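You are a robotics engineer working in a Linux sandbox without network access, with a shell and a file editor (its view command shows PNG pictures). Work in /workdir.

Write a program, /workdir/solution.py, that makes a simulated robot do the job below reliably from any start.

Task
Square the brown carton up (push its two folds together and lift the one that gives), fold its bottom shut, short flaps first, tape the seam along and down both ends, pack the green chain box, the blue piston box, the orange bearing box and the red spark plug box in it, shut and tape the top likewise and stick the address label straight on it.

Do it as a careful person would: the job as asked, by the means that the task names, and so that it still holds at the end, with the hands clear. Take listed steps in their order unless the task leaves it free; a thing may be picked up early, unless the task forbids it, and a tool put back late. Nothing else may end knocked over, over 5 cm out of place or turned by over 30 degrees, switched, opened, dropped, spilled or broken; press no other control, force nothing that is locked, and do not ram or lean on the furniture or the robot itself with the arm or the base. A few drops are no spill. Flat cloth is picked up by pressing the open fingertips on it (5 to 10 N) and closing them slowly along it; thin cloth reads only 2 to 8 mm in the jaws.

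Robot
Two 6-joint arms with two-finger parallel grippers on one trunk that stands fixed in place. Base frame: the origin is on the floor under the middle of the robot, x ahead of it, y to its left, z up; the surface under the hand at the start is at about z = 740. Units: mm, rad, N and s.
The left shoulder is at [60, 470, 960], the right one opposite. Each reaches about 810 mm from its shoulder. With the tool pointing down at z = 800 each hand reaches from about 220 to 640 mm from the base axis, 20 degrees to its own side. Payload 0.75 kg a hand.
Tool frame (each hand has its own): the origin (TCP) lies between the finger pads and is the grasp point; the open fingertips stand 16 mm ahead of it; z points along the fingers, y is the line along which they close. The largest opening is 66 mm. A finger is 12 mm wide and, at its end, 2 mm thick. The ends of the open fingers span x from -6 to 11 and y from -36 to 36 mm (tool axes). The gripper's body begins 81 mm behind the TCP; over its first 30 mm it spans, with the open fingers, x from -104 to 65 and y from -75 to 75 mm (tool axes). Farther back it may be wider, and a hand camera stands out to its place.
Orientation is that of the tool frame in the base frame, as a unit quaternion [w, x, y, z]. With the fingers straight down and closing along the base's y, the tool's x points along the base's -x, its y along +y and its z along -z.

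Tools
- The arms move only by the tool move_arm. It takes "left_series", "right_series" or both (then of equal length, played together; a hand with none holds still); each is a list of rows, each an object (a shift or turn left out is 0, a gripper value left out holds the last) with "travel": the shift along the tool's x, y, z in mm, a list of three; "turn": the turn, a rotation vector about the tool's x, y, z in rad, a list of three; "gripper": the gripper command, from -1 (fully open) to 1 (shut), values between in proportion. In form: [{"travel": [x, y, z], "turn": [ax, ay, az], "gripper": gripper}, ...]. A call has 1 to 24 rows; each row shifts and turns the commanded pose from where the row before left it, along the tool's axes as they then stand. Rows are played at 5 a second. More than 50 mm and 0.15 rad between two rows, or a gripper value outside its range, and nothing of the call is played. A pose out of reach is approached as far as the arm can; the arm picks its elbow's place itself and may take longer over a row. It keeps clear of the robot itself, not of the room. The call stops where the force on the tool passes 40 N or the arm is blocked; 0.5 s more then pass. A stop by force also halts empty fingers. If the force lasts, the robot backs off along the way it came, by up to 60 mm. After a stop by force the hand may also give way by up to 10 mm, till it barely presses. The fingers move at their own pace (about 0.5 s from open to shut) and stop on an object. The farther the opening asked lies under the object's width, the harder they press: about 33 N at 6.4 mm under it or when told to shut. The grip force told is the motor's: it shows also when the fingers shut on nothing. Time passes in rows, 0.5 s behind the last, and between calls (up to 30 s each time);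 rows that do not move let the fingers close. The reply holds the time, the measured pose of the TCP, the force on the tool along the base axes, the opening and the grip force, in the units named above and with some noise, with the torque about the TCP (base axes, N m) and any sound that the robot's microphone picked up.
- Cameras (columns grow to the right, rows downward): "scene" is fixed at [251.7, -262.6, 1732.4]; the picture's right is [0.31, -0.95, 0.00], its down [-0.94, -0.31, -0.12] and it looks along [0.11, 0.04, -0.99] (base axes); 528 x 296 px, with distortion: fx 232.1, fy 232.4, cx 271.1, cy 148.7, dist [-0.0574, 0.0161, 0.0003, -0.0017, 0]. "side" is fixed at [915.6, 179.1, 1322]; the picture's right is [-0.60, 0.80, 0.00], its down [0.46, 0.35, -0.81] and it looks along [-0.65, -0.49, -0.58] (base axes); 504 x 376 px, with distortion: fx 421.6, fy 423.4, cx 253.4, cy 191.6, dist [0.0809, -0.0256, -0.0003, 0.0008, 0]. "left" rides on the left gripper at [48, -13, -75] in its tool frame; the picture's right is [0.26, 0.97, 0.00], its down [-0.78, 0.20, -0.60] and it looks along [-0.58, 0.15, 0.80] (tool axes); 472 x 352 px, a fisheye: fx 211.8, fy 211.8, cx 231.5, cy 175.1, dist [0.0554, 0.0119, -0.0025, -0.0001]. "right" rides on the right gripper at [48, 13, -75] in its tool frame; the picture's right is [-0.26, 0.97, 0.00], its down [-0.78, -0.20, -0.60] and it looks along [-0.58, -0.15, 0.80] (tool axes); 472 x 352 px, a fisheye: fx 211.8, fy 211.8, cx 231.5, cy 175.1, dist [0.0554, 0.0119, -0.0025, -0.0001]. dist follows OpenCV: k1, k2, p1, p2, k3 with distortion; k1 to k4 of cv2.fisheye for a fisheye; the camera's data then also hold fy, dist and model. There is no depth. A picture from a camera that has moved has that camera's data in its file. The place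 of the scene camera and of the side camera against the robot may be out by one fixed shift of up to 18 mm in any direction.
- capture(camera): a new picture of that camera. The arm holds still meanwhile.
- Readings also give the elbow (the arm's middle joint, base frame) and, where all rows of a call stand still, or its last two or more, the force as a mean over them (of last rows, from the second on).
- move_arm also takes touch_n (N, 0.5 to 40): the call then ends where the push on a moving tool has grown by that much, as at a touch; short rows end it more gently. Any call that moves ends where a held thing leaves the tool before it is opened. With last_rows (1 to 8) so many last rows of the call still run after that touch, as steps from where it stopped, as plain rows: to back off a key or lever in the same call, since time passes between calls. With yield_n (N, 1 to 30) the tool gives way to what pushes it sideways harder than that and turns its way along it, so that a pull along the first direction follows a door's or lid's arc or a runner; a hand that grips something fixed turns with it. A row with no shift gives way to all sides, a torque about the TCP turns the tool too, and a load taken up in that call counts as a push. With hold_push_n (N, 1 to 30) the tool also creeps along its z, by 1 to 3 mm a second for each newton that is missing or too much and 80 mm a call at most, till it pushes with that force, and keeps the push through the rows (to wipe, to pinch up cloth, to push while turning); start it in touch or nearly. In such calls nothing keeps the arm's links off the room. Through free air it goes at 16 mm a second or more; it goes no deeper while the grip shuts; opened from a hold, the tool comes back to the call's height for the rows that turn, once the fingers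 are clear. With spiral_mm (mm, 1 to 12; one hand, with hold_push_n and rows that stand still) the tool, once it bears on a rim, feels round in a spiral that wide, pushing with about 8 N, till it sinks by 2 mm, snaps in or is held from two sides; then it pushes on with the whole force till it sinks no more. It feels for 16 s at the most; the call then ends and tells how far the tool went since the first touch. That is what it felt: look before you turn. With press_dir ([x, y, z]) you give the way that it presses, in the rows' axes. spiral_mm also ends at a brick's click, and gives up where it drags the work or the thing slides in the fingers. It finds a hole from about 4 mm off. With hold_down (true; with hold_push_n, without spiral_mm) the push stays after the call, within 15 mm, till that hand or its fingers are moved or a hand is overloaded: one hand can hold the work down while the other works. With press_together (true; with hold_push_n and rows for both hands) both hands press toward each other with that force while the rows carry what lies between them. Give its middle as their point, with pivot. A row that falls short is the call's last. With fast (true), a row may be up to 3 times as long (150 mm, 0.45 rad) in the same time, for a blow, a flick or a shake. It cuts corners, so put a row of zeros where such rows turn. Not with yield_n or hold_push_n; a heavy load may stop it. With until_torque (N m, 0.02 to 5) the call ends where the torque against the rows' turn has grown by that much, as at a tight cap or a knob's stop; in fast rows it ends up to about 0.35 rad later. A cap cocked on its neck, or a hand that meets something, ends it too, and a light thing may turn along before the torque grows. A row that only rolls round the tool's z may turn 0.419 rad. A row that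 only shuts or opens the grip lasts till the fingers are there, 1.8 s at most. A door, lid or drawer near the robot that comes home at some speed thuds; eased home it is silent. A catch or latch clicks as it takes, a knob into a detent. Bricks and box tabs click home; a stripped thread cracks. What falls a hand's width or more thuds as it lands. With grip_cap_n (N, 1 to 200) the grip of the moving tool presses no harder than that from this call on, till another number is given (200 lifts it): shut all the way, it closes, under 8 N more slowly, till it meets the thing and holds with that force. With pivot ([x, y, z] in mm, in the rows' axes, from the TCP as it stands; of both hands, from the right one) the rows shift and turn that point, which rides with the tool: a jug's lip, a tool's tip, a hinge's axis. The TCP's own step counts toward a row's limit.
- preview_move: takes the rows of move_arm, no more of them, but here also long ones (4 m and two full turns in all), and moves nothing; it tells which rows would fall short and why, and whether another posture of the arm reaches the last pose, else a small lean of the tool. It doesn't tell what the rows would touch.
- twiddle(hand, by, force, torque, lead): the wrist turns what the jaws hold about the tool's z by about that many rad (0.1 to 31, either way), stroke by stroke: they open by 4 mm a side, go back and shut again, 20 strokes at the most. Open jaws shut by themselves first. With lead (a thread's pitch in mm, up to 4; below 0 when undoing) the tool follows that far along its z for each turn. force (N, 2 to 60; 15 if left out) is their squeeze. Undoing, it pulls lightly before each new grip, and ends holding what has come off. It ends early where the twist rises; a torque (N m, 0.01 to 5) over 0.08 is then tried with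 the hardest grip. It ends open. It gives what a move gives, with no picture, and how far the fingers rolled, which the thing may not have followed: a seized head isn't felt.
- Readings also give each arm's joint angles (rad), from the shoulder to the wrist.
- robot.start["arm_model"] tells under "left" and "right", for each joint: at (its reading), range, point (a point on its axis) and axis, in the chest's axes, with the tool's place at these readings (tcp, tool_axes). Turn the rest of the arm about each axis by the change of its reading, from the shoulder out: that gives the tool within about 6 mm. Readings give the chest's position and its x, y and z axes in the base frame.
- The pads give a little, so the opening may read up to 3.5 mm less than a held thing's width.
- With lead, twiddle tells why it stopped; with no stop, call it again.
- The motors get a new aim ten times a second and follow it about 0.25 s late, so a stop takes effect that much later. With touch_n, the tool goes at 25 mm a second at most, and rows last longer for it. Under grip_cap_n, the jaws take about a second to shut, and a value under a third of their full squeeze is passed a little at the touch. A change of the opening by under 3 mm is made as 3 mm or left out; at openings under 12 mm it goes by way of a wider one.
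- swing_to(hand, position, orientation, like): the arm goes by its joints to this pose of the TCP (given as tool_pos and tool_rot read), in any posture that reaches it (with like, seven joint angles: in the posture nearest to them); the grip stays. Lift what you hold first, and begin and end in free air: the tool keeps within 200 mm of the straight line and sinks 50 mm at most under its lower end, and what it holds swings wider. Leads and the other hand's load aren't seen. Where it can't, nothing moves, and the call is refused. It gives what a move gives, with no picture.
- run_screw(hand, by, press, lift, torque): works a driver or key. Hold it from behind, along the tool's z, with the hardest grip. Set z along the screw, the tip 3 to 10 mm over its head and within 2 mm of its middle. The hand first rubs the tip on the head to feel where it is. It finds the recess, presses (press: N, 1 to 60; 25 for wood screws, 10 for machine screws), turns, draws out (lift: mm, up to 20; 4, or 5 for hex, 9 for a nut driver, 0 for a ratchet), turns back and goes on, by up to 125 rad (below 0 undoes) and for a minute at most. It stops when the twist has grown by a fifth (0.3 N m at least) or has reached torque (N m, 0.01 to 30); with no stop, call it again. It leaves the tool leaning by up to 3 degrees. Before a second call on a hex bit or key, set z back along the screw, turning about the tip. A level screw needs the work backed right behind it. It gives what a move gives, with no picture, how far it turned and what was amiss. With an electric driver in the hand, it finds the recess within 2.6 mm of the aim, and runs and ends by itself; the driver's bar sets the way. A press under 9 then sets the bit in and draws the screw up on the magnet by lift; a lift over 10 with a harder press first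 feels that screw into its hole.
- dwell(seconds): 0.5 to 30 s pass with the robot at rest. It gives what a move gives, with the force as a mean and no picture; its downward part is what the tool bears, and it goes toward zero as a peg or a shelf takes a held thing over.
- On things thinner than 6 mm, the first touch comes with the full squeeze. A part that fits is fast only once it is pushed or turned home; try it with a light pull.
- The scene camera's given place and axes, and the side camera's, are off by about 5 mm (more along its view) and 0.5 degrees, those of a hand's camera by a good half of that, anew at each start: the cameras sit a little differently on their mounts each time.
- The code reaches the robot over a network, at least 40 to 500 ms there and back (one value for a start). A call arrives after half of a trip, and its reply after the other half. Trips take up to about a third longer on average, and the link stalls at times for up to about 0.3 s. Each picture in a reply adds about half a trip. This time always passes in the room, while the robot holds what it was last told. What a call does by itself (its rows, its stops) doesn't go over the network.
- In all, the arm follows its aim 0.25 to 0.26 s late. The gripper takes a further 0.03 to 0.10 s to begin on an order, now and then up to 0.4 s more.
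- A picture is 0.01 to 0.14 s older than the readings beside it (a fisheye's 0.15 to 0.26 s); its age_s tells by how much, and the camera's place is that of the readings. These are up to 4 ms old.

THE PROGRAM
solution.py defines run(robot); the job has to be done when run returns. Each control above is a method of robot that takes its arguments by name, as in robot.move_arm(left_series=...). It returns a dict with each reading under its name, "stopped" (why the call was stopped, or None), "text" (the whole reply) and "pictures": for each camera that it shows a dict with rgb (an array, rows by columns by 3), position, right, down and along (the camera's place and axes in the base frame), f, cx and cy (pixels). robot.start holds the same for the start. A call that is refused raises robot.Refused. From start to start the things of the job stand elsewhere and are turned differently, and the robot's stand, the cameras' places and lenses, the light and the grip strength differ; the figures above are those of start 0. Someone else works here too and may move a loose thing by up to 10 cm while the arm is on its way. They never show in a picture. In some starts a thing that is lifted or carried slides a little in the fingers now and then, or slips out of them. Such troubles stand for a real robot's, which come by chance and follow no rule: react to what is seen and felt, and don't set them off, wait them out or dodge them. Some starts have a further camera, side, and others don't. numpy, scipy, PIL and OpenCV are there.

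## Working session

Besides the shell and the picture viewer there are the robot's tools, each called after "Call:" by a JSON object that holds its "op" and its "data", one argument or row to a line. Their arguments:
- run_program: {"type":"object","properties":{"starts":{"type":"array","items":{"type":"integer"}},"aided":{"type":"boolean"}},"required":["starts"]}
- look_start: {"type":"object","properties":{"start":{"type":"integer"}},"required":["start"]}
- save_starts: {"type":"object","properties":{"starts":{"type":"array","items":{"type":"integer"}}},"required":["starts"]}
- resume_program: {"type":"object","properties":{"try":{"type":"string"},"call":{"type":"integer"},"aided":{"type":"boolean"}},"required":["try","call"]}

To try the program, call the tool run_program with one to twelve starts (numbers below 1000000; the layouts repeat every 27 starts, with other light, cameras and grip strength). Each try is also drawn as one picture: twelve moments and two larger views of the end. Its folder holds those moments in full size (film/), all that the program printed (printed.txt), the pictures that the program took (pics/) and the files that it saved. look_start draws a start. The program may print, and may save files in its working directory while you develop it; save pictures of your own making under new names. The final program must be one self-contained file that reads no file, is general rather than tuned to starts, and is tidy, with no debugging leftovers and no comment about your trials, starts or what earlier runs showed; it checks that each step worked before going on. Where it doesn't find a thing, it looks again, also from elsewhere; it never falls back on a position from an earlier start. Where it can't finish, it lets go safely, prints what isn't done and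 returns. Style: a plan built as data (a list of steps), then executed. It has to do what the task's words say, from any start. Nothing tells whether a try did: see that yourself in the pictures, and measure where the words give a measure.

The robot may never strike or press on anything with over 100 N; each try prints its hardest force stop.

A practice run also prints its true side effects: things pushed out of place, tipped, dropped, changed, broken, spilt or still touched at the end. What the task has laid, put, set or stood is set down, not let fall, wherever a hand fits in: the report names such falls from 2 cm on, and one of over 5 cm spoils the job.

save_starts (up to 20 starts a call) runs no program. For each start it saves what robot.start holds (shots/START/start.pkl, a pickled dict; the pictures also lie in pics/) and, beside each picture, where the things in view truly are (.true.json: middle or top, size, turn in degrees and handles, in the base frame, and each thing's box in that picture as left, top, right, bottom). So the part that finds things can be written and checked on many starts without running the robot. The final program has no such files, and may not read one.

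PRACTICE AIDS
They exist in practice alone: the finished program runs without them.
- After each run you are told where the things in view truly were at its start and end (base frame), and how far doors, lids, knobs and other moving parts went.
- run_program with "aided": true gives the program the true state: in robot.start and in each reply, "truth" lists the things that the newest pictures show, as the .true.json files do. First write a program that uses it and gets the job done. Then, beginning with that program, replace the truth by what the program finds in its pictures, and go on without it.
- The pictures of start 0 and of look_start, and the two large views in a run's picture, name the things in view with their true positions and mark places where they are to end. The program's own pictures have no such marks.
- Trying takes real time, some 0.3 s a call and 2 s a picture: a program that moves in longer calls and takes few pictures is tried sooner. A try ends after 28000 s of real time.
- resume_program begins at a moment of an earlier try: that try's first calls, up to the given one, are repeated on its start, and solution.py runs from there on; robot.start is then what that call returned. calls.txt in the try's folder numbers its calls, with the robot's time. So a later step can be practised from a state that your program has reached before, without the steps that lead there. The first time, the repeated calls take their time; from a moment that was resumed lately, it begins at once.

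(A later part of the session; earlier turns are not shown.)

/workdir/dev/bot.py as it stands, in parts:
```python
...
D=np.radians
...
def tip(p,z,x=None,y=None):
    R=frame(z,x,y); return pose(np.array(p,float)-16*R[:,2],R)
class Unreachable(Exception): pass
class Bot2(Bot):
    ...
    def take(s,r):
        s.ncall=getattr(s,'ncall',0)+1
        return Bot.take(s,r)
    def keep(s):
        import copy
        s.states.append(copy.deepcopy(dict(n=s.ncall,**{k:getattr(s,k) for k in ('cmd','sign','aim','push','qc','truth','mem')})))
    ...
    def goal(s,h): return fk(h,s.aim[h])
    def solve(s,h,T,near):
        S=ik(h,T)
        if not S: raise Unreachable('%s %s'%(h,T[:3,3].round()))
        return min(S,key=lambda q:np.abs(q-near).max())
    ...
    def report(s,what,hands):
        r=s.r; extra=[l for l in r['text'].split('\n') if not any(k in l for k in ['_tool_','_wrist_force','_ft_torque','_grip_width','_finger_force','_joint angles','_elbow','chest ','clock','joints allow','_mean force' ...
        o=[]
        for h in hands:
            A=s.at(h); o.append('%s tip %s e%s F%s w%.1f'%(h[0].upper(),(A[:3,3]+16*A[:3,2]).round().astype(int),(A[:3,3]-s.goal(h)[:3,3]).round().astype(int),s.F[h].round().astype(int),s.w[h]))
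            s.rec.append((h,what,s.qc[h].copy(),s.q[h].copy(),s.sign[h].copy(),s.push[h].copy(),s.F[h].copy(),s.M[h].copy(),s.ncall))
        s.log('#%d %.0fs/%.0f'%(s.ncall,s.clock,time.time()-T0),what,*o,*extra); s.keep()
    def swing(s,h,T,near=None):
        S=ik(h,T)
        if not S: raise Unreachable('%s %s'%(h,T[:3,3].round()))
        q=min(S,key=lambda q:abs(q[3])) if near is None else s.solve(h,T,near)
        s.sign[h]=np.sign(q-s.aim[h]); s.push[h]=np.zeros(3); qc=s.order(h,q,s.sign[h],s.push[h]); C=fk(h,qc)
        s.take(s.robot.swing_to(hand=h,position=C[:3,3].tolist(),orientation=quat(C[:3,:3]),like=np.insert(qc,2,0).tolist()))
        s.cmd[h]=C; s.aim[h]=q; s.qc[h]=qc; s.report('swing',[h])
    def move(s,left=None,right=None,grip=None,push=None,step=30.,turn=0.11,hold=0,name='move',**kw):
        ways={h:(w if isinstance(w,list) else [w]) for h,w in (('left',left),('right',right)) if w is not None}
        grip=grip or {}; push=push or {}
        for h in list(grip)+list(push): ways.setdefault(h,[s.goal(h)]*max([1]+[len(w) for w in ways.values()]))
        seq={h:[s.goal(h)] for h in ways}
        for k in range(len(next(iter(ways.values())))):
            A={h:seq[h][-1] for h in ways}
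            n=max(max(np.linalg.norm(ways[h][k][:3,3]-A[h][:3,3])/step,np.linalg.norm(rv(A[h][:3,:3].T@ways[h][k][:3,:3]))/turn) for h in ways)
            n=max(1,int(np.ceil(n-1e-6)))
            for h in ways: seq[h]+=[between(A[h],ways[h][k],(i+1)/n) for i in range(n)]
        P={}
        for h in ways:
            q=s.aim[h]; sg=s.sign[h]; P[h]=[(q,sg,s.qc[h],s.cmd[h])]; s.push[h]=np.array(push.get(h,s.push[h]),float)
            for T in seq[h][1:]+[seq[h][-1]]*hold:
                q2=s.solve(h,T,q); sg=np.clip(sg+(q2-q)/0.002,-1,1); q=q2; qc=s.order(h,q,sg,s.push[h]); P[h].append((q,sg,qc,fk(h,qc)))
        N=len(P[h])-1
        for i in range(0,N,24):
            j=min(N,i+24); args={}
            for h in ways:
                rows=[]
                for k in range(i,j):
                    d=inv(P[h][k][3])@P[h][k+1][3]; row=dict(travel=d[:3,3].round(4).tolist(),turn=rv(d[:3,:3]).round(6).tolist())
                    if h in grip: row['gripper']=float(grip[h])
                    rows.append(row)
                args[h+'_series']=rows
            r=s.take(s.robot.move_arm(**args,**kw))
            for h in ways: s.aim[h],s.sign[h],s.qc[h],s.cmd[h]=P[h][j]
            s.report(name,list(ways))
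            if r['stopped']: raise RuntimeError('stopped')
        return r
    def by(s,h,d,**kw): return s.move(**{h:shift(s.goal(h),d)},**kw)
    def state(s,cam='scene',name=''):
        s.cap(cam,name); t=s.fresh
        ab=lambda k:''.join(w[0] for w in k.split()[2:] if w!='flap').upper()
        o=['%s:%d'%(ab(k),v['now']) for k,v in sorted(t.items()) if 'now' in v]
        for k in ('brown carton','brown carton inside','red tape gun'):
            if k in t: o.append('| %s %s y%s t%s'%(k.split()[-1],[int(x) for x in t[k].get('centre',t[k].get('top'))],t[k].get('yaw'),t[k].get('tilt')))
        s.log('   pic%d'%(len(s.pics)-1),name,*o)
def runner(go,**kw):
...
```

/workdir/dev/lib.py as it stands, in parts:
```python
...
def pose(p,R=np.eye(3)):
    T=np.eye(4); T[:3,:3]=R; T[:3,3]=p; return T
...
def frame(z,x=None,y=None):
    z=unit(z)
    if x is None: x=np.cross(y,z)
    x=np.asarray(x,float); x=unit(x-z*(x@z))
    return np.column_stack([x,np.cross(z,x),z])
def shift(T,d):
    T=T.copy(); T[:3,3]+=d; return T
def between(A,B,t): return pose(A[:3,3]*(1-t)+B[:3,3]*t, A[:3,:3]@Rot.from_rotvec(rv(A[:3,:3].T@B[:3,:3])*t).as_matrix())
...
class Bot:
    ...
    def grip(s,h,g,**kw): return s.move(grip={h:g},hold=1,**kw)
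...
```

View /workdir/v/a.png

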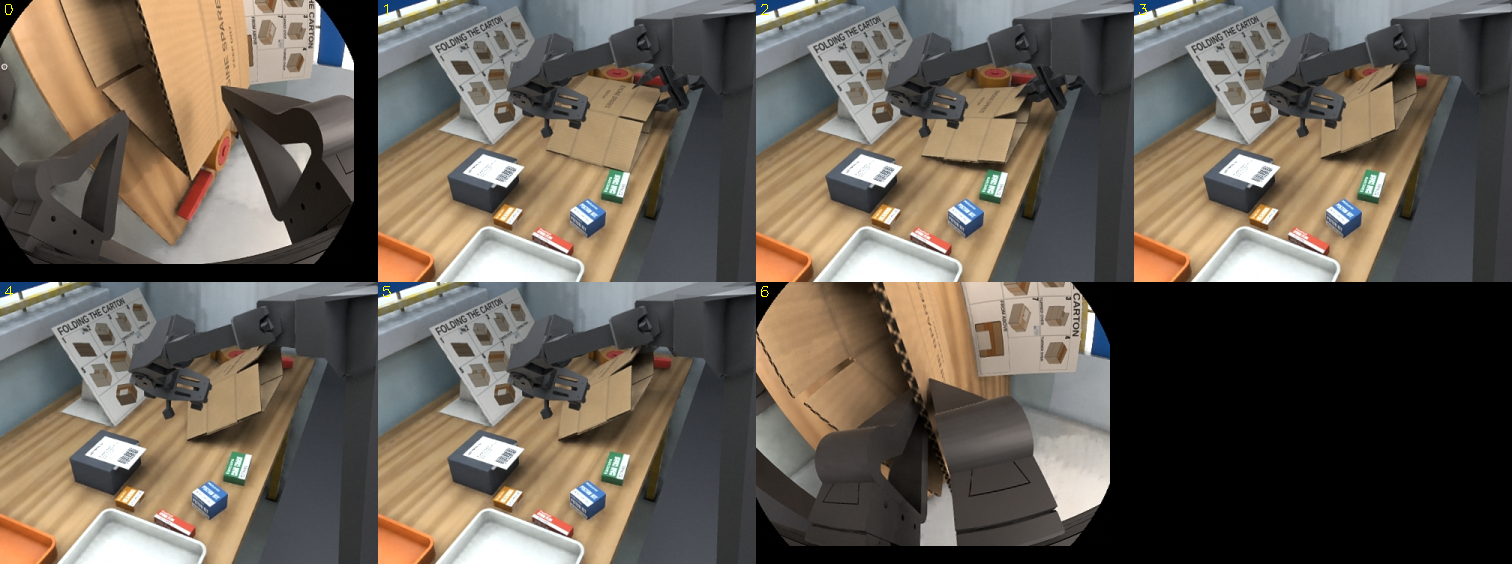

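```bash
cd /workdir; python3 - <<'E'
s=open('dev/bot.py').read()
s=s.replace("""    def swing(s,h,T,near=None):
        S=ik(h,T)
        if not S: raise Unreachable('%s %s'%(h,T[:3,3].round()))
        q=min(S,key=lambda q:abs(q[3])) if near is None else s.solve(h,T,near)
""","""    def swing(s,h,T,ahead=()):
        m,q=best(h,[T]+list(ahead),s.offs[h])
        if m<0.02: raise Unreachable('%s %s %.2f'%(h,T[:3,3].round(),m))
""")
s=s.replace("class Unreachable","""def margin(h,path,q,off=0):
    m=9
    for A,B in zip(path,path[1:]+path[-1:]):
        n=1+int(max(np.linalg.norm(A[:3,3]-B[:3,3])/30,np.linalg.norm(rv(A[:3,:3].T@B[:3,:3]))/0.1))
        for t in np.arange(n)/n:
            S=ik(h,between(A,B,t))
            if not S: return -1
            p=min(S,key=lambda p:np.abs(p-q).max())
            if np.abs(p-q).max()>0.6: return -0.5
            q=p; m=min(m,(q-off-LO).min(),(HI-q+off).min(),abs(q[4]))
    return m
def best(h,path,off=0):
    return max([(-2,None)]+[(margin(h,path,q,off)-0.001*abs(q[3]),q) for q in ik(h,path[0])],key=lambda e:e[0])
class Unreachable""")
s=s.replace("if r['stopped']: raise RuntimeError('stopped')","if r['stopped'] or 'out of reach' in r['text']: raise RuntimeError('stopped')")
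s=s.replace("*o,*extra); s.keep()","*o,*[e[:150] for e in extra]); s.keep()")
open('dev/bot.py','w').write(s)
E
cat > solution.py <<'E'
import sys; sys.path.insert(0,'/workdir/dev')
from bot import *
u=-Y; v=X; o=np.array([404,-79,740.])
def P(p,e,s=1):
    return pose(p,frame(v*np.cos(D(e))-Z*np.sin(D(e)),x=s*u))
def paths(s):
    edge=o+u*110-v*120+Z*98; far=o+u*110+v*120
    low=lambda p,e:shift(P(p,e,s),-16*P(p,e)[:3,2]+33*(v*np.sin(D(e))+Z*np.cos(D(e))))
    A=[low(edge-v*12+Z*50,42),low(edge-v*12-Z*14,42),low(edge+v*22-Z*14,42)]
    G=lambda a:far+rot(u,-D(a))@(edge+v*22-far)
    B=[P(G(20)-v*45,42,s)]
    C=[P(G(a)+Z*z-v*d,e,s) for a,e,z,d in ((35,45,10,80),(55,60,20,130),(75,77,20,180),(90,90,15,215),(90,90,0,215))]
    return A,B,C
def go(b):
    b.move(left=shift(b.goal('left'),Z*200-u*120),right=shift(b.goal('right'),Z*120+u*20))
    A,B,C=paths(1)
    b.swing('right',A[0],A+B+C); b.move(right=A[1:],step=15); b.move(right=B,step=15); b.state('side')
    b.grip('right',1); b.state('side')
    b.move(right=C[:2],step=20); b.state('side')
    b.move(right=C[2:-1],step=20); b.state('side')
    b.move(right=C[-1],step=8); b.state('side'); b.cap('right')
run=runner(go,start=19,resume=('012_start19',27))
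if __name__=='__main__':
    for s in (1,-1): A,B,C=paths(s); print(best('right',A+B+C),[T[:3,3].round() for T in A+B+C])
E
python3 solution.py
```

```text
(np.float64(0.7733702847075375), array([ 1.31475555,  0.02666053,  2.27941356, -1.09547533,  0.94168294,
        0.4792289 ])) [array([ 282., -189.,  923.]), array([ 282., -189.,  859.]), array([ 316., -189.,  859.]), array([ 308., -189.,  907.]), array([ 322., -189.,  955.]), array([ 349., -189.,  995.]), array([ 382., -189.,  996.]), array([ 407., -189.,  973.]), array([ 407., -189.,  958.])]
(np.float64(-0.5010954753335518), array([ 1.31475555,  0.02666053,  2.27941356, -1.09547533,  0.94168294,
       -2.66236375])) [array([ 282., -189.,  923.]), array([ 282., -189.,  859.]), array([ 316., -189.,  859.]), array([ 308., -189.,  907.]), array([ 322., -189.,  955.]), array([ 349., -189.,  995.]), array([ 382., -189.,  996.]), array([ 407., -189.,  973.]), array([ 407., -189.,  958.])]
```

Call:
{"op": "resume_program", "data": {
  "try": "012_start19",
  "call": 27,
  "aided": true
}}

```text
start 19: the program ran to its end; ended at 69 s after 14 calls; force stops 0; side effects: carton back bottom is still touched; picture: runs/017_start19/film.png
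truly, at the start (base frame, mm): brown carton middle [405.0, -80.0, 742.0], turned -90.0 degrees; green chain box middle [299.0, 87.0, 751.0], turned -84.0 degrees; brown carton inside top [360.0, -80.0, 813.0], turned -90.0 degrees; blue piston box middle [319.0, 219.0, 761.0], turned 156.0 degrees; orange bearing box middle [482.0, 279.0, 750.0], turned -90.0 degrees; red spark plug box middle [361.0, 304.0, 752.0], turned 171.0 degrees; address label middle [550.0, 220.0, 815.0], turned -90.0 degrees; brown carton left bottom flap middle [323.0, -50.0, 748.0], turned to 0.0 degrees (shut 90.0, open 0.0); brown carton front bottom flap middle [319.0, -80.0, 742.0], turned to 0.0 degrees (shut 90.0, open 0.0); brown carton left wall middle [405.0, -50.0, 748.0], turned to 2.0 degrees (shut 90.0, open 0.0); brown carton back bottom flap middle [319.0, -220.0, 751.0], turned to 0.0 degrees (shut 90.0, open 0.0); brown carton left top flap middle [487.0, -50.0, 748.0], turned to 0.0 degrees (shut 90.0, open 0.0); brown carton back wall middle [405.0, -220.0, 751.0], turned to 178.0 degrees (shut 90.0, open 0.0); brown carton front top flap middle [491.0, -80.0, 742.0], turned to 0.0 degrees (shut 90.0, open 0.0); brown carton back top flap middle [491.0, -220.0, 751.0], turned to 0.0 degrees (shut 90.0, open 0.0); label feeder middle [576.0, 220.0, 777.0], turned -90.0 degrees
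truly, at the end (base frame, mm): brown carton middle [395.0, -52.0, 861.0], turned -91.0 degrees; green chain box middle [299.0, 87.0, 751.0], turned -84.0 degrees; brown carton inside top [466.0, -53.0, 907.0], turned -91.0 degrees; blue piston box middle [319.0, 219.0, 761.0], turned 156.0 degrees; orange bearing box middle [482.0, 279.0, 750.0], turned -90.0 degrees; red spark plug box middle [361.0, 304.0, 752.0], turned 171.0 degrees; address label middle [550.0, 220.0, 815.0], turned -90.0 degrees; brown carton back bottom flap middle [421.0, -190.0, 948.0], turned to 3.1 degrees (shut 90.0, open 0.0); brown carton right bottom flap middle [403.0, -221.0, 944.0], turned to -2.1 degrees (shut 90.0, open 0.0); brown carton back wall middle [424.0, -190.0, 861.0], turned to 168.6 degrees (shut 90.0, open 0.0); brown carton right wall middle [406.0, -221.0, 861.0], turned to 11.4 degrees (shut 90.0, open 0.0); brown carton front bottom flap middle [394.0, -52.0, 947.0], turned to 0.9 degrees (shut 90.0, open 0.0); brown carton left bottom flap middle [412.0, -20.0, 944.0], turned to 0.0 degrees (shut 90.0, open 0.0); brown carton left wall middle [414.0, -20.0, 861.0], turned to 11.4 degrees (shut 90.0, open 0.0); brown carton right top flap middle [407.0, -221.0, 779.0], turned to -0.0 degrees (shut 90.0, open 0.0); brown carton back top flap middle [426.0, -190.0, 775.0], turned to -0.0 degrees (shut 90.0, open 0.0)
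truly, parts that move: brown carton left bottom flap turns from 90 (shut) to 0 (open) degrees: 0 at the start, 0 to 0 on the way, 0 at the end; brown carton front bottom flap turns from 90 (shut) to 0 (open) degrees: 0 at the start, 0 to 1 on the way, 0.9 at the end; brown carton left wall turns from 90 (shut) to 0 (open) degrees: 2 at the start, 2 to 92.5 on the way, 11.4 at the end; brown carton back bottom flap turns from 90 (shut) to 0 (open) degrees: 0 at the start, -7.2 to 3.1 on the way, 3.1 at the end; brown carton left top flap turns from 90 (shut) to 0 (open) degrees: 0 at the start, 0 to 0 on the way, 0 at the end; brown carton back wall turns from 90 (shut) to 0 (open) degrees: 178 at the start, 87.5 to 178 on the way, 168.6 at the end; brown carton front top flap turns from 90 (shut) to 0 (open) degrees: 0 at the start, 0 to 0 on the way, 0 at the end; brown carton back top flap turns from 90 (shut) to 0 (open) degrees: 0 at the start, 0 to 0 on the way, -0 at the end
```

```bash
cd /workdir; dev/s 40 "cols=3,s=0.75"
```

```text
/workdir/runs/017_start19
#28 49s/12 move L tip [409 141 944] e[ 4 -2  0] F[ 1  0 -6] w66.0 R tip [ 404 -274  991] e[-1  0  2] F[-1  0 -6] w66.0
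#29 52s/14 swing R tip [ 294 -189  914] e[0 0 1] F[ 3  8 -1] w66.0
#30 55s/17 move R tip [ 328 -189  848] e[ 0  0 -1] F[-5 -7  2] w66.0
#31 57s/21 move R tip [ 320 -188  896] e[0 1 0] F[ 1 -2 -8] w66.0
   pic0  BB:-1 BT:0 BW:136 FB:0 LB:0 LW:43 RB:0 RT:0 RW:43 | carton [394, -82, 760] y-92.0 t9 | inside [361, -81, 838] y-92.0 tNone
#33 59s/25 move R tip [ 320 -187  899] e[1 2 3] F[ 1  0 -3] w6.0
   pic1  BB:-7 BT:0 BW:139 FB:0 LB:0 LW:40 RB:0 RT:0 RW:40 | carton [398, -77, 771] y-92.0 t16 | inside [375, -76, 852] y-92.0 tNone
#35 62s/31 move R tip [ 358 -190  980] e[ 1 -1 -1] F[-6 -7 -3] w2.7
   pic2  BB:-3 BT:0 BW:144 FB:0 LB:0 LW:35 RB:0 RT:0 RW:35 | carton [347, -69, 838] y-91.0 t55 | inside [380, -69, 916] y-91.0 tNone
#37 65s/37 move R tip [ 420 -197  972] e[12 -8 15] F[-5 -7  9] w2.7
   pic3  BB:1 BT:0 BW:167 FB:0 LB:0 LW:12 RB:0 RT:0 RW:12 | carton [392, -52, 861] y-91.0 t87 | inside [462, -53, 909] y-91.0 tNone
#39 68s/42 move R tip [ 423 -196  967] e[15 -8 25] F[ 2 -2 26] w2.7
   pic4  BB:3 BT:0 BW:168 FB:0 LB:0 LW:11 RB:-2 RT:0 RW:11 | carton [395, -52, 861] y-91.0 t89 | inside [466, -53, 907] y-91.0 tNone
22:12:54
```

View /workdir/v/a.png

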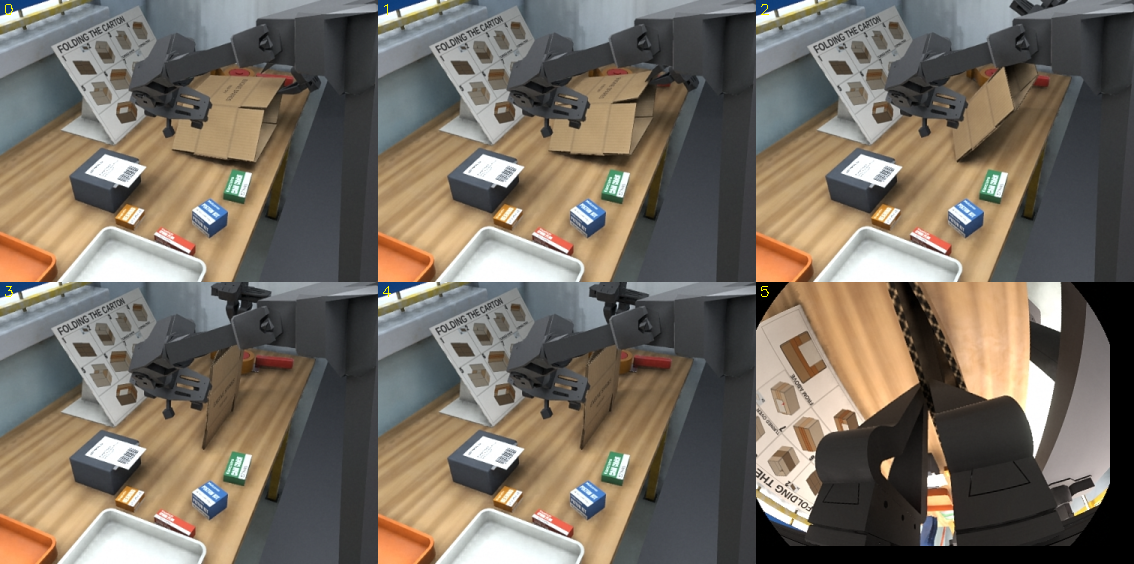

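```bash
cd /workdir; cat > solution.py <<'E'
import sys; sys.path.insert(0,'/workdir/dev')
from bot import *
u=-Y; v=X; o=np.array([404,-79,740.])
def P(p,e,s=1):
    return pose(p,frame(v*np.cos(D(e))-Z*np.sin(D(e)),x=s*u))
def go(b):
    b.grip('right',1)
    b.move(right=P([360,-189,1000],42),step=20); b.state('side')
    b.move(right=P([400,-189,1010],90),step=20); b.state('side')
    b.move(right=P([420,-189,970],90),step=10); b.state('side')
    b.move(right=P([420,-189,960],90),step=10); b.state('side')
    b.grip('right',-1); b.state('side')
    b.by('right',Z*80); b.state('side')
run=runner(go,start=19,resume=('017_start19',31))
E
```

```text
(no output)
```

Call:
{"op": "resume_program", "data": {
  "try": "017_start19",
  "call": 31,
  "aided": true
}}

```text
start 19: the program ran to its end; ended at 74 s after 13 calls; force stops 0; side effects: none; picture: runs/018_start19/film.png
truly, at the start (base frame, mm): brown carton middle [405.0, -80.0, 742.0], turned -90.0 degrees; green chain box middle [299.0, 87.0, 751.0], turned -84.0 degrees; brown carton inside top [360.0, -80.0, 813.0], turned -90.0 degrees; blue piston box middle [319.0, 219.0, 761.0], turned 156.0 degrees; orange bearing box middle [482.0, 279.0, 750.0], turned -90.0 degrees; red spark plug box middle [361.0, 304.0, 752.0], turned 171.0 degrees; address label middle [550.0, 220.0, 815.0], turned -90.0 degrees; brown carton left bottom flap middle [323.0, -50.0, 748.0], turned to 0.0 degrees (shut 90.0, open 0.0); brown carton front bottom flap middle [319.0, -80.0, 742.0], turned to 0.0 degrees (shut 90.0, open 0.0); brown carton left wall middle [405.0, -50.0, 748.0], turned to 2.0 degrees (shut 90.0, open 0.0); brown carton back bottom flap middle [319.0, -220.0, 751.0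], turned to 0.0 degrees (shut 90.0, open 0.0); brown carton left top flap middle [487.0, -50.0, 748.0], turned to 0.0 degrees (shut 90.0, open 0.0); brown carton back wall middle [405.0, -220.0, 751.0], turned to 178.0 degrees (shut 90.0, open 0.0); brown carton front top flap middle [491.0, -80.0, 742.0], turned to 0.0 degrees (shut 90.0, open 0.0); brown carton back top flap middle [491.0, -220.0, 751.0], turned to 0.0 degrees (shut 90.0, open 0.0); label feeder middle [576.0, 220.0, 777.0], turned -90.0 degrees
truly, at the end (base frame, mm): brown carton middle [316.0, -79.0, 861.0], turned -92.0 degrees; green chain box middle [299.0, 87.0, 751.0], turned -84.0 degrees; brown carton inside top [387.0, -82.0, 906.0], turned -92.0 degrees; blue piston box middle [319.0, 219.0, 761.0], turned 156.0 degrees; orange bearing box middle [482.0, 279.0, 750.0], turned -90.0 degrees; red spark plug box middle [361.0, 304.0, 752.0], turned 171.0 degrees; address label middle [550.0, 220.0, 815.0], turned -90.0 degrees; brown carton back bottom flap middle [413.0, -183.0, 948.0], turned to 0.1 degrees (shut 90.0, open 0.0); brown carton right bottom flap middle [359.0, -233.0, 944.0], turned to -1.1 degrees (shut 90.0, open 0.0); brown carton front bottom flap middle [316.0, -79.0, 948.0], turned to 0.9 degrees (shut 90.0, open 0.0); brown carton back wall middle [413.0, -183.0, 861.0], turned to 136.0 degrees (shut 90.0, open 0.0); brown carton left bottom flap middle [369.0, -30.0, 944.0], turned to 0.0 degrees (shut 90.0, open 0.0); brown carton right wall middle [359.0, -232.0, 861.0], turned to 44.0 degrees (shut 90.0, open 0.0); brown carton left wall middle [369.0, -30.0, 861.0], turned to 44.0 degrees (shut 90.0, open 0.0); label feeder middle [576.0, 220.0, 777.0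], turned -90.0 degrees; brown carton left top flap middle [370.0, -30.0, 779.0], turned to -0.5 degrees (shut 90.0, open 0.0)
truly, parts that move: brown carton left bottom flap turns from 90 (shut) to 0 (open) degrees: 0 at the start, 0 to 0 on the way, 0 at the end; brown carton front bottom flap turns from 90 (shut) to 0 (open) degrees: 0 at the start, 0 to 1 on the way, 0.9 at the end; brown carton left wall turns from 90 (shut) to 0 (open) degrees: 2 at the start, 2 to 92.5 on the way, 44 at the end; brown carton back bottom flap turns from 90 (shut) to 0 (open) degrees: 0 at the start, -7.3 to 7.3 on the way, 0.1 at the end; brown carton left top flap turns from 90 (shut) to 0 (open) degrees: 0 at the start, -0.5 to 0 on the way, -0.5 at the end; brown carton back wall turns from 90 (shut) to 0 (open) degrees: 178 at the start, 87.5 to 178 on the way, 136 at the end; brown carton front top flap turns from 90 (shut) to 0 (open) degrees: 0 at the start, 0 to 0 on the way, 0 at the end; brown carton back top flap turns from 90 (shut) to 0 (open) degrees: 0 at the start, 0 to 5.9 on the way, 1.3 at the end
```

```bash
cd /workdir; dev/s 40 "cols=3,s=0.75"
```

```text
/workdir/runs/018_start19
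#32 58s/23 move R tip [ 319 -187  898] e[0 2 2] F[ 0 -1 -3] w6.0
#33 61s/26 move R tip [ 372 -190  989] e[ 0 -1  0] F[ 0  1 -8] w2.4
   pic0  BB:-1 BT:0 BW:130 FB:0 LB:0 LW:49 RB:0 RT:0 RW:49 | carton [378, -93, 831] y-91.0 t41 | inside [392, -93, 914] y-91.0 tNone
#35 64s/34 move R tip [ 401 -191  993] e[ 1 -2 -1] F[-9 -7 -5] w2.4
   pic1  BB:-2 BT:0 BW:136 FB:0 LB:0 LW:43 RB:0 RT:0 RW:43 | carton [301, -83, 877] y-90.0 t87 | inside [370, -82, 925] y-90.0 tNone
#37 66s/40 move R tip [ 424 -191  971] e[ 3 -2 17] F[-6 -6 17] w2.7
   pic2  BB:3 BT:3 BW:136 FB:0 LB:0 LW:43 RB:0 RT:0 RW:43 | carton [317, -83, 867] y-90.0 t94 | inside [392, -83, 907] y-90.0 tNone
#39 68s/45 move R tip [ 432 -191  969] e[11 -3 25] F[ 9  4 28] w2.7
   pic3  BB:7 BT:5 BW:136 FB:0 LB:0 LW:43 RB:-3 RT:-2 RW:43 | carton [325, -83, 870] y-90.0 t96 | inside [401, -83, 907] y-90.0 tNone
#41 71s/49 move R tip [ 421 -192  942] e[ 1 -3 -2] F[2 0 6] w66.0
   pic4  BB:0 BT:1 BW:136 FB:0 LB:0 LW:44 RB:-1 RT:-1 RW:44 | carton [316, -79, 861] y-92.0 t90 | inside [387, -82, 906] y-92.0 tNone
#43 73s/52 move R tip [ 422 -190 1023] e[ 2 -1 -1] F[-1 -3 -5] w66.0
   pic5  BB:0 BW:136 FB:0 LB:0 LT:0 LW:44 RB:-1 RW:44 | carton [316, -79, 861] y-92.0 t90 | inside [387, -82, 906] y-92.0 tNone
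22:14:54
```

View /workdir/v/a.png

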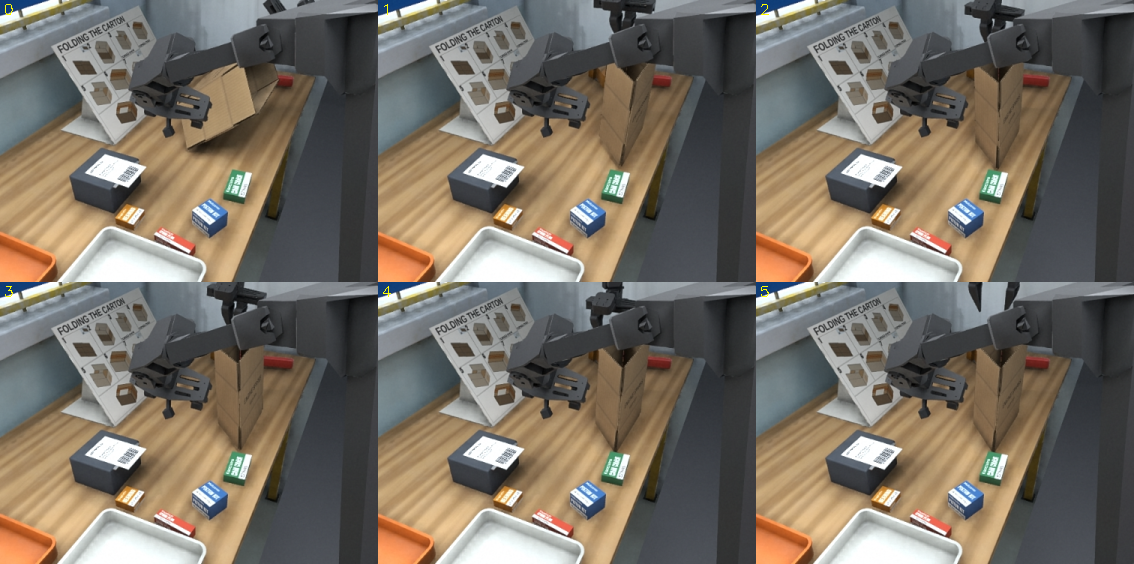

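```bash
cd /workdir
cat > solution.py <<'E'
import sys; sys.path.insert(0,'/workdir/dev')
from bot import *
u=-Y; n=X; A=np.array([317,21,946.])
def P(p,s,t=35):
    return pose(p,frame(s*u*np.sin(D(t))-Z*np.cos(D(t)),x=s*u))
g=lambda w:1-2*w/66
L=lambda d=0*Z:P(A+u*45+d,1)
R=lambda th,d=0*Z:P(A+u*(155+140*np.cos(D(th)))+n*140*np.sin(D(th))+d,-1)
def go(b):
    b.swing('left',L(Z*90),[L(),L(Z*40)]); b.swing('right',R(44,Z*90),[R(44),R(141)])
    b.move(left=L(Z*60),right=R(44,Z*60),grip={'left':g(30),'right':g(30)},hold=2)
    b.move(left=L(),right=R(44),step=15,hold=1); b.state('side')
    b.move(grip={'left':1,'right':1},hold=2)
    b.move(left=L(Z*50),right=R(44,Z*50)); b.state('side')
    for ths in ((60,75,90),(105,120),(130,141),(125,110,90)):
        b.move(right=[R(t,Z*50) for t in ths],step=20,hold=1); b.state('side')
    b.move(left=L(),right=R(90),step=15,hold=1); b.state('side')
    b.move(grip={'right':g(30)},hold=2); b.by('right',Z*80); b.state('side')
run=runner(go,start=19,resume=('018_start19',43))
E
```

```text
(no output)
```

Call:
{"op": "resume_program", "data": {
  "try": "018_start19",
  "call": 43,
  "aided": true
}}

```text
start 19: the program ran to its end; ended at 107 s after 21 calls; force stops 0; side effects: carton front bottom is still touched; picture: runs/019_start19/film.png
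truly, at the start (base frame, mm): brown carton middle [405.0, -80.0, 742.0], turned -90.0 degrees; green chain box middle [299.0, 87.0, 751.0], turned -84.0 degrees; brown carton inside top [360.0, -80.0, 813.0], turned -90.0 degrees; blue piston box middle [319.0, 219.0, 761.0], turned 156.0 degrees; orange bearing box middle [482.0, 279.0, 750.0], turned -90.0 degrees; red spark plug box middle [361.0, 304.0, 752.0], turned 171.0 degrees; address label middle [550.0, 220.0, 815.0], turned -90.0 degrees; brown carton left bottom flap middle [323.0, -50.0, 748.0], turned to 0.0 degrees (shut 90.0, open 0.0); brown carton front bottom flap middle [319.0, -80.0, 742.0], turned to 0.0 degrees (shut 90.0, open 0.0); brown carton left wall middle [405.0, -50.0, 748.0], turned to 2.0 degrees (shut 90.0, open 0.0); brown carton back bottom flap middle [319.0, -220.0, 751.0], turned to 0.0 degrees (shut 90.0, open 0.0); brown carton left top flap middle [487.0, -50.0, 748.0], turned to 0.0 degrees (shut 90.0, open 0.0); brown carton back wall middle [405.0, -220.0, 751.0], turned to 178.0 degrees (shut 90.0, open 0.0); brown carton front top flap middle [491.0, -80.0, 742.0], turned to 0.0 degrees (shut 90.0, open 0.0); brown carton back top flap middle [491.0, -220.0, 751.0], turned to 0.0 degrees (shut 90.0, open 0.0); label feeder middle [576.0, 220.0, 777.0], turned -90.0 degrees
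truly, at the end (base frame, mm): brown carton middle [318.0, -79.0, 861.0], turned -91.0 degrees; green chain box middle [299.0, 87.0, 751.0], turned -84.0 degrees; brown carton inside top [390.0, -79.0, 906.0], turned -91.0 degrees; blue piston box middle [319.0, 219.0, 761.0], turned 156.0 degrees; orange bearing box middle [482.0, 279.0, 750.0], turned -90.0 degrees; red spark plug box middle [361.0, 304.0, 752.0], turned 171.0 degrees; address label middle [550.0, 220.0, 815.0], turned -90.0 degrees; brown carton front bottom flap middle [318.0, -79.0, 948.0], turned to -0.1 degrees (shut 90.0, open 0.0); brown carton left bottom flap middle [391.0, 17.0, 944.0], turned to -1.4 degrees (shut 90.0, open 0.0); brown carton back bottom flap middle [460.0, -92.0, 948.0], turned to 1.2 degrees (shut 90.0, open 0.0); brown carton right bottom flap middle [388.0, -188.0, 944.0], turned to -1.4 degrees (shut 90.0, open 0.0); brown carton left wall middle [391.0, 16.0, 861.0], turned to 85.0 degrees (shut 90.0, open 0.0); brown carton back wall middle [461.0, -92.0, 861.0], turned to 95.0 degrees (shut 90.0, open 0.0); brown carton right wall middle [388.0, -187.0, 861.0], turned to 85.0 degrees (shut 90.0, open 0.0); brown carton front top flap middle [315.0, -79.0, 775.0], turned to -4.6 degrees (shut 90.0, open 0.0); brown carton left top flap middle [391.0, 17.0, 779.0], turned to -0.5 degrees (shut 90.0, open 0.0)
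truly, parts that move: brown carton left bottom flap turns from 90 (shut) to 0 (open) degrees: 0 at the start, -2.2 to 0 on the way, -1.4 at the end; brown carton front bottom flap turns from 90 (shut) to 0 (open) degrees: 0 at the start, -3.1 to 0.9 on the way, -0.1 at the end; brown carton left wall turns from 90 (shut) to 0 (open) degrees: 2 at the start, 2 to 132 on the way, 85 at the end; brown carton back bottom flap turns from 90 (shut) to 0 (open) degrees: 0 at the start, -7.3 to 7.3 on the way, 1.2 at the end; brown carton left top flap turns from 90 (shut) to 0 (open) degrees: 0 at the start, -0.5 to 0 on the way, -0.5 at the end; brown carton back wall turns from 90 (shut) to 0 (open) degrees: 178 at the start, 48 to 178 on the way, 95 at the end; brown carton front top flap turns from 90 (shut) to 0 (open) degrees: 0 at the start, -4.6 to 0 on the way, -4.6 at the end; brown carton back top flap turns from 90 (shut) to 0 (open) degrees: 0 at the start, -0.3 to 8.9 on the way, 3.6 at the end
```

```bash
cd /workdir; dev/s 40 "cols=4,s=0.75"
```

```text
/workdir/runs/019_start19
#44 78s/34 swing L tip [ 316  -34 1023] e[-1 -1  0] F[-5 10 -4] w66.0
#45 81s/38 swing R tip [ 414 -226 1023] e[0 0 0] F[11  4  2] w66.0
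#46 82s/39 move L tip [315 -34 992] e[-2 -1 -1] F[ 1 -1  4] w30.0 R tip [ 415 -226  992] e[ 0 -1 -1] F[1 1 4] w30.0
#47 84s/42 move L tip [317 -40 957] e[ 0 -7 24] F[ 0 -2 16] w29.7 R tip [ 426 -219  960] e[11  5 26] F[ 2  2 28] w29.4
   pic0  BB:0 BT:3 BW:136 FB:0 FT:0 LB:0 LT:0 LW:44 RB:1 | carton [318, -79, 861] y-92.0 t90 | inside [390, -82, 906] y-92.0 tNone
#49 87s/47 move L tip [319 -40 953] e[ 2 -6 19] F[ 1 -2 12] w2.7 R tip [ 421 -215  957] e[ 7 10 24] F[ 1  1 26] w2.7
#50 88s/50 move L tip [318 -37 982] e[ 1 -3 -1] F[ 2 -5 -6] w2.4 R tip [ 413 -220  983] e[-1  6  0] F[-3  3 -6] w2.7
   pic1  BB:0 BW:141 FB:-2 FT:0 LB:-2 LT:0 LW:38 RB:0 RT:-1 | carton [316, -76, 891] y-90.0 t91 | inside [389, -76, 934] y-90.0 tNone
#52 91s/56 move R tip [ 460 -127  982] e[ 3 -2 -1] F[-10  -8  -2] w2.7
   pic2  BB:1 BT:0 BW:97 FB:-1 FT:0 LB:-1 LW:82 RB:0 RW:82 | carton [313, -74, 891] y-90.0 t92 | inside [386, -75, 934] y-90.0 tNone
#54 94s/63 move R tip [446 -60 982] e[ 7 -5 -1] F[ -8 -10  -2] w2.4
   pic3  BB:3 BT:0 BW:68 FB:-1 FT:0 LB:-1 LW:111 RB:0 RW:111 | carton [308, -76, 892] y-91.0 t92 | inside [381, -77, 934] y-91.0 tNone
#56 96s/68 move R tip [414 -20 984] e[ 9 -5  1] F[14  9  1] w2.4
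   pic4  BB:3 BT:0 BW:48 FB:-1 FT:0 LB:-1 LW:132 RB:0 RW:132 | carton [302, -78, 893] y-91.0 t93 | inside [376, -80, 934] y-91.0 tNone
#58 100s/75 move R tip [ 457 -126  982] e[ 0 -1 -1] F[12  7  1] w2.4
   pic5  BB:2 BT:0 BW:95 FB:-1 FT:0 LB:-1 LW:84 RB:0 RW:84 | carton [309, -77, 893] y-91.0 t92 | inside [382, -78, 935] y-91.0 tNone
#60 102s/81 move L tip [320 -38 953] e[ 3 -4 20] F[ 1  1 15] w2.7 R tip [ 464 -123  956] e[ 7  1 23] F[ 5  2 19] w2.7
   pic6  BB:1 BT:8 BW:94 FB:0 FT:-4 LB:-1 LW:85 RB:0 RW:85 | carton [318, -78, 861] y-91.0 t90 | inside [390, -79, 906] y-91.0 tNone
#62 105s/87 move R tip [ 458 -128  933] e[ 1 -3  0] F[2 1 6] w29.4
#63 106s/90 move R tip [ 460 -129 1012] e[ 3 -4 -1] F[ 1 -1 -6] w29.7
   pic7  BB:1 BW:95 FB:0 FT:-4 LB:-1 LT:0 LW:85 RB:-1 RW:85 | carton [318, -79, 861] y-91.0 t90 | inside [390, -79, 906] y-91.0 tNone
22:17:52
```

View /workdir/v/a.png

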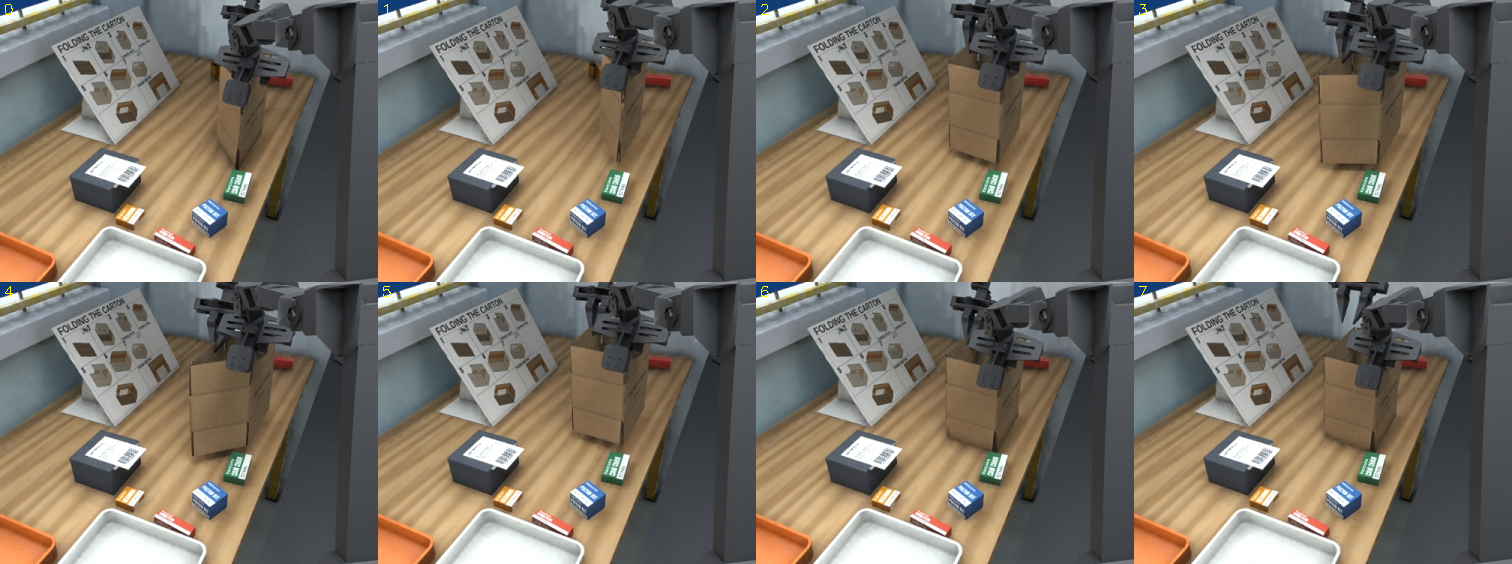

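```bash
cd /workdir
cat > solution.py <<'E'
import sys; sys.path.insert(0,'/workdir/dev')
from bot import *
u=-Y; n=X; H=np.array([388,-186,908.])
def F(phi,r=40,off=6):
    a=D(phi); e=-u*np.sin(a)+Z*np.cos(a); m=u*np.cos(a)+Z*np.sin(a)
    return tip(H+e*r+m*off,-Z,x=-u)
def go(b):
    b.grip('right',1)
    b.move(right=shift(F(0,40,25),Z*60)); b.move(right=F(0,40,25))
    b.move(right=[F(0),F(20),F(40)],step=10,hold=1); b.state()
    b.move(right=[F(0,40,12)],step=10,hold=1); b.state()
    b.move(right=[F(20),F(40),F(60),F(75),F(90)],step=10,hold=1); b.state()
    b.move(right=[F(60),F(20)],step=10,hold=1); b.state()
    b.move(right=[F(60),F(90),F(105),F(120)],step=10,hold=1); b.state(); b.state('side')
    b.move(right=[F(90),F(40)],step=10,hold=1); b.state()
    b.move(right=[F(90),F(120),F(141)],step=10,hold=1); b.state(); b.state('side')
    b.move(right=[F(120),F(90),F(50)],step=10,hold=1); b.state(); b.cap('right')
    b.take(b.robot.dwell(seconds=10)); b.state()
run=runner(go,start=19,resume=('019_start19',63))
E
```

```text
(no output)
```

Call:
{"op": "resume_program", "data": {
  "try": "019_start19",
  "call": 63,
  "aided": true
}}

```text
start 19: the program ran to its end; ended at 153 s after 24 calls; force stops 0; side effects: carton front bottom is still touched; carton right bottom is still touched; picture: runs/020_start19/film.png
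truly, at the start (base frame, mm): brown carton middle [405.0, -80.0, 742.0], turned -90.0 degrees; green chain box middle [299.0, 87.0, 751.0], turned -84.0 degrees; brown carton inside top [360.0, -80.0, 813.0], turned -90.0 degrees; blue piston box middle [319.0, 219.0, 761.0], turned 156.0 degrees; orange bearing box middle [482.0, 279.0, 750.0], turned -90.0 degrees; red spark plug box middle [361.0, 304.0, 752.0], turned 171.0 degrees; address label middle [550.0, 220.0, 815.0], turned -90.0 degrees; brown carton left bottom flap middle [323.0, -50.0, 748.0], turned to 0.0 degrees (shut 90.0, open 0.0); brown carton front bottom flap middle [319.0, -80.0, 742.0], turned to 0.0 degrees (shut 90.0, open 0.0); brown carton left wall middle [405.0, -50.0, 748.0], turned to 2.0 degrees (shut 90.0, open 0.0); brown carton back bottom flap middle [319.0, -220.0, 751.0], turned to 0.0 degrees (shut 90.0, open 0.0); brown carton left top flap middle [487.0, -50.0, 748.0], turned to 0.0 degrees (shut 90.0, open 0.0); brown carton back wall middle [405.0, -220.0, 751.0], turned to 178.0 degrees (shut 90.0, open 0.0); brown carton front top flap middle [491.0, -80.0, 742.0], turned to 0.0 degrees (shut 90.0, open 0.0); brown carton back top flap middle [491.0, -220.0, 751.0], turned to 0.0 degrees (shut 90.0, open 0.0); label feeder middle [576.0, 220.0, 777.0], turned -90.0 degrees
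truly, at the end (base frame, mm): brown carton middle [318.0, -79.0, 861.0], turned -90.0 degrees; green chain box middle [299.0, 87.0, 751.0], turned -84.0 degrees; brown carton inside top [390.0, -79.0, 906.0], turned -90.0 degrees; blue piston box middle [319.0, 219.0, 761.0], turned 156.0 degrees; orange bearing box middle [482.0, 279.0, 750.0], turned -90.0 degrees; red spark plug box middle [361.0, 304.0, 752.0], turned 171.0 degrees; address label middle [550.0, 220.0, 815.0], turned -90.0 degrees; brown carton right bottom flap middle [383.0, -149.0, 943.0], turned to 13.5 degrees (shut 90.0, open 0.0); brown carton front bottom flap middle [317.0, -79.0, 948.0], turned to -2.5 degrees (shut 90.0, open 0.0); brown carton right wall middle [386.0, -156.0, 861.0], turned to 110.3 degrees (shut 90.0, open 0.0); brown carton left bottom flap middle [385.0, 48.0, 944.0], turned to -1.3 degrees (shut 90.0, open 0.0); brown carton back bottom flap middle [453.0, -31.0, 948.0], turned to 1.1 degrees (shut 90.0, open 0.0); brown carton left wall middle [386.0, 47.0, 861.0], turned to 110.3 degrees (shut 90.0, open 0.0); brown carton back wall middle [453.0, -31.0, 861.0], turned to 69.7 degrees (shut 90.0, open 0.0); brown carton right top flap middle [386.0, -157.0, 779.0], turned to -1.3 degrees (shut 90.0, open 0.0); brown carton front top flap middle [316.0, -79.0, 775.0], turned to -4.0 degrees (shut 90.0, open 0.0)
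truly, parts that move: brown carton left bottom flap turns from 90 (shut) to 0 (open) degrees: 0 at the start, -2.2 to 0 on the way, -1.3 at the end; brown carton front bottom flap turns from 90 (shut) to 0 (open) degrees: 0 at the start, -6.1 to 0.9 on the way, -2.5 at the end; brown carton left wall turns from 90 (shut) to 0 (open) degrees: 2 at the start, 2 to 132 on the way, 110.3 at the end; brown carton back bottom flap turns from 90 (shut) to 0 (open) degrees: 0 at the start, -0.5 to 3.8 on the way, 1.1 at the end; brown carton left top flap turns from 90 (shut) to 0 (open) degrees: 0 at the start, -0.5 to 0 on the way, -0.5 at the end; brown carton back wall turns from 90 (shut) to 0 (open) degrees: 178 at the start, 48 to 178 on the way, 69.7 at the end; brown carton front top flap turns from 90 (shut) to 0 (open) degrees: 0 at the start, -6.4 to 0 on the way, -4 at the end; brown carton back top flap turns from 90 (shut) to 0 (open) degrees: 0 at the start, -0.3 to 8.9 on the way, 3.6 at the end
```

```bash
cd /workdir; dev/s 40 "cols=3,s=0.75,cam=['side','right']"
```

```text
/workdir/runs/020_start19
#64 108s/64 move R tip [ 459 -129 1012] e[ 2 -4 -1] F[ 0 -1 -5] w0.0
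#65 110s/69 move R tip [ 389 -210 1008] e[1 1 0] F[10  7  3] w0.0
#66 112s/71 move R tip [ 390 -211  946] e[ 1  0 -2] F[2 0 5] w0.0
#67 114s/76 move R tip [ 393 -173  942] e[ 5 -8  0] F[ -9 -13  -1] w0.0
   pic0  BB:1 BW:81 FB:0 FT:-4 LB:-1 LW:98 RB:14 RT:-1 RW:98 | carton [319, -79, 861] y-90.0 t90 | inside [390, -79, 906] y-90.0 tNone
#69 117s/82 move R tip [ 389 -198  948] e[1 0 0] F[8 9 1] w0.0
   pic1  BB:1 BW:80 FB:0 FT:-4 LB:-1 LW:99 RB:1 RT:-1 RW:99 | carton [319, -79, 861] y-90.0 t90 | inside [390, -79, 906] y-90.0 tNone
#71 121s/91 move R tip [ 402 -162  924] e[ 14 -16  10] F[ 2 -9 17] w0.0
   pic2  BB:1 BW:72 FB:-3 FT:-6 LB:-1 LW:107 RB:18 RT:-1 RW:107 | carton [321, -79, 861] y-90.0 t90 | inside [392, -79, 906] y-90.0 tNone
#73 124s/97 move R tip [ 389 -178  947] e[1 0 0] F[9 9 0] w0.0
   pic3  BB:1 BW:72 FB:-1 FT:-4 LB:-1 LW:107 RB:6 RT:-1 RW:107 | carton [319, -79, 861] y-90.0 t90 | inside [390, -79, 906] y-90.0 tNone
#75 128s/105 move R tip [ 406 -163  908] e[ 18 -15  15] F[ 6 -5 22] w0.0
   pic4  BB:1 BW:70 FB:-5 FT:-6 LB:-1 LW:109 RB:23 RT:-1 RW:109 | carton [321, -79, 861] y-90.0 t90 | inside [392, -79, 906] y-90.0 tNone
   pic5  BB:1 BW:70 FB:-5 FT:-6 LB:-1 LW:109 RB:23 RT:-1 RW:109 | carton [321, -79, 861] y-90.0 t90 | inside [393, -79, 906] y-90.0 tNone
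#78 132s/115 move R tip [ 389 -167  941] e[ 1 -2 -2] F[ 7  6 -1] w0.0
   pic6  BB:1 BW:70 FB:-1 FT:-3 LB:-1 LW:109 RB:11 RT:-1 RW:109 | carton [318, -79, 861] y-90.0 t90 | inside [389, -79, 906] y-90.0 tNone
#80 135s/122 move R tip [ 405 -162  908] e[17 -7 27] F[ 4  0 27] w0.0
   pic7  BB:1 BW:69 FB:-6 FT:-6 LB:-1 LW:110 RB:22 RT:-1 RW:110 | carton [321, -79, 861] y-90.0 t90 | inside [392, -79, 906] y-90.0 tNone
   pic8  BB:1 BW:69 FB:-6 FT:-6 LB:-1 LW:110 RB:22 RT:-1 RW:110 | carton [321, -79, 861] y-90.0 t90 | inside [392, -79, 906] y-90.0 tNone
#83 140s/133 move R tip [ 391 -163  937] e[ 3 -4 -1] F[ 1  0 -6] w0.0
   pic9  BB:1 BW:69 FB:-2 FT:-4 LB:-1 LW:110 RB:13 RT:-1 RW:110 | carton [318, -79, 861] y-90.0 t90 | inside [390, -79, 906] y-90.0 tNone
   pic11  BB:1 BW:69 FB:-2 FT:-4 LB:-1 LW:110 RB:13 RT:-1 RW:110 | carton [318, -79, 861] y-90.0 t90 | inside [390, -79, 906] y-90.0 tNone
22:21:52
```

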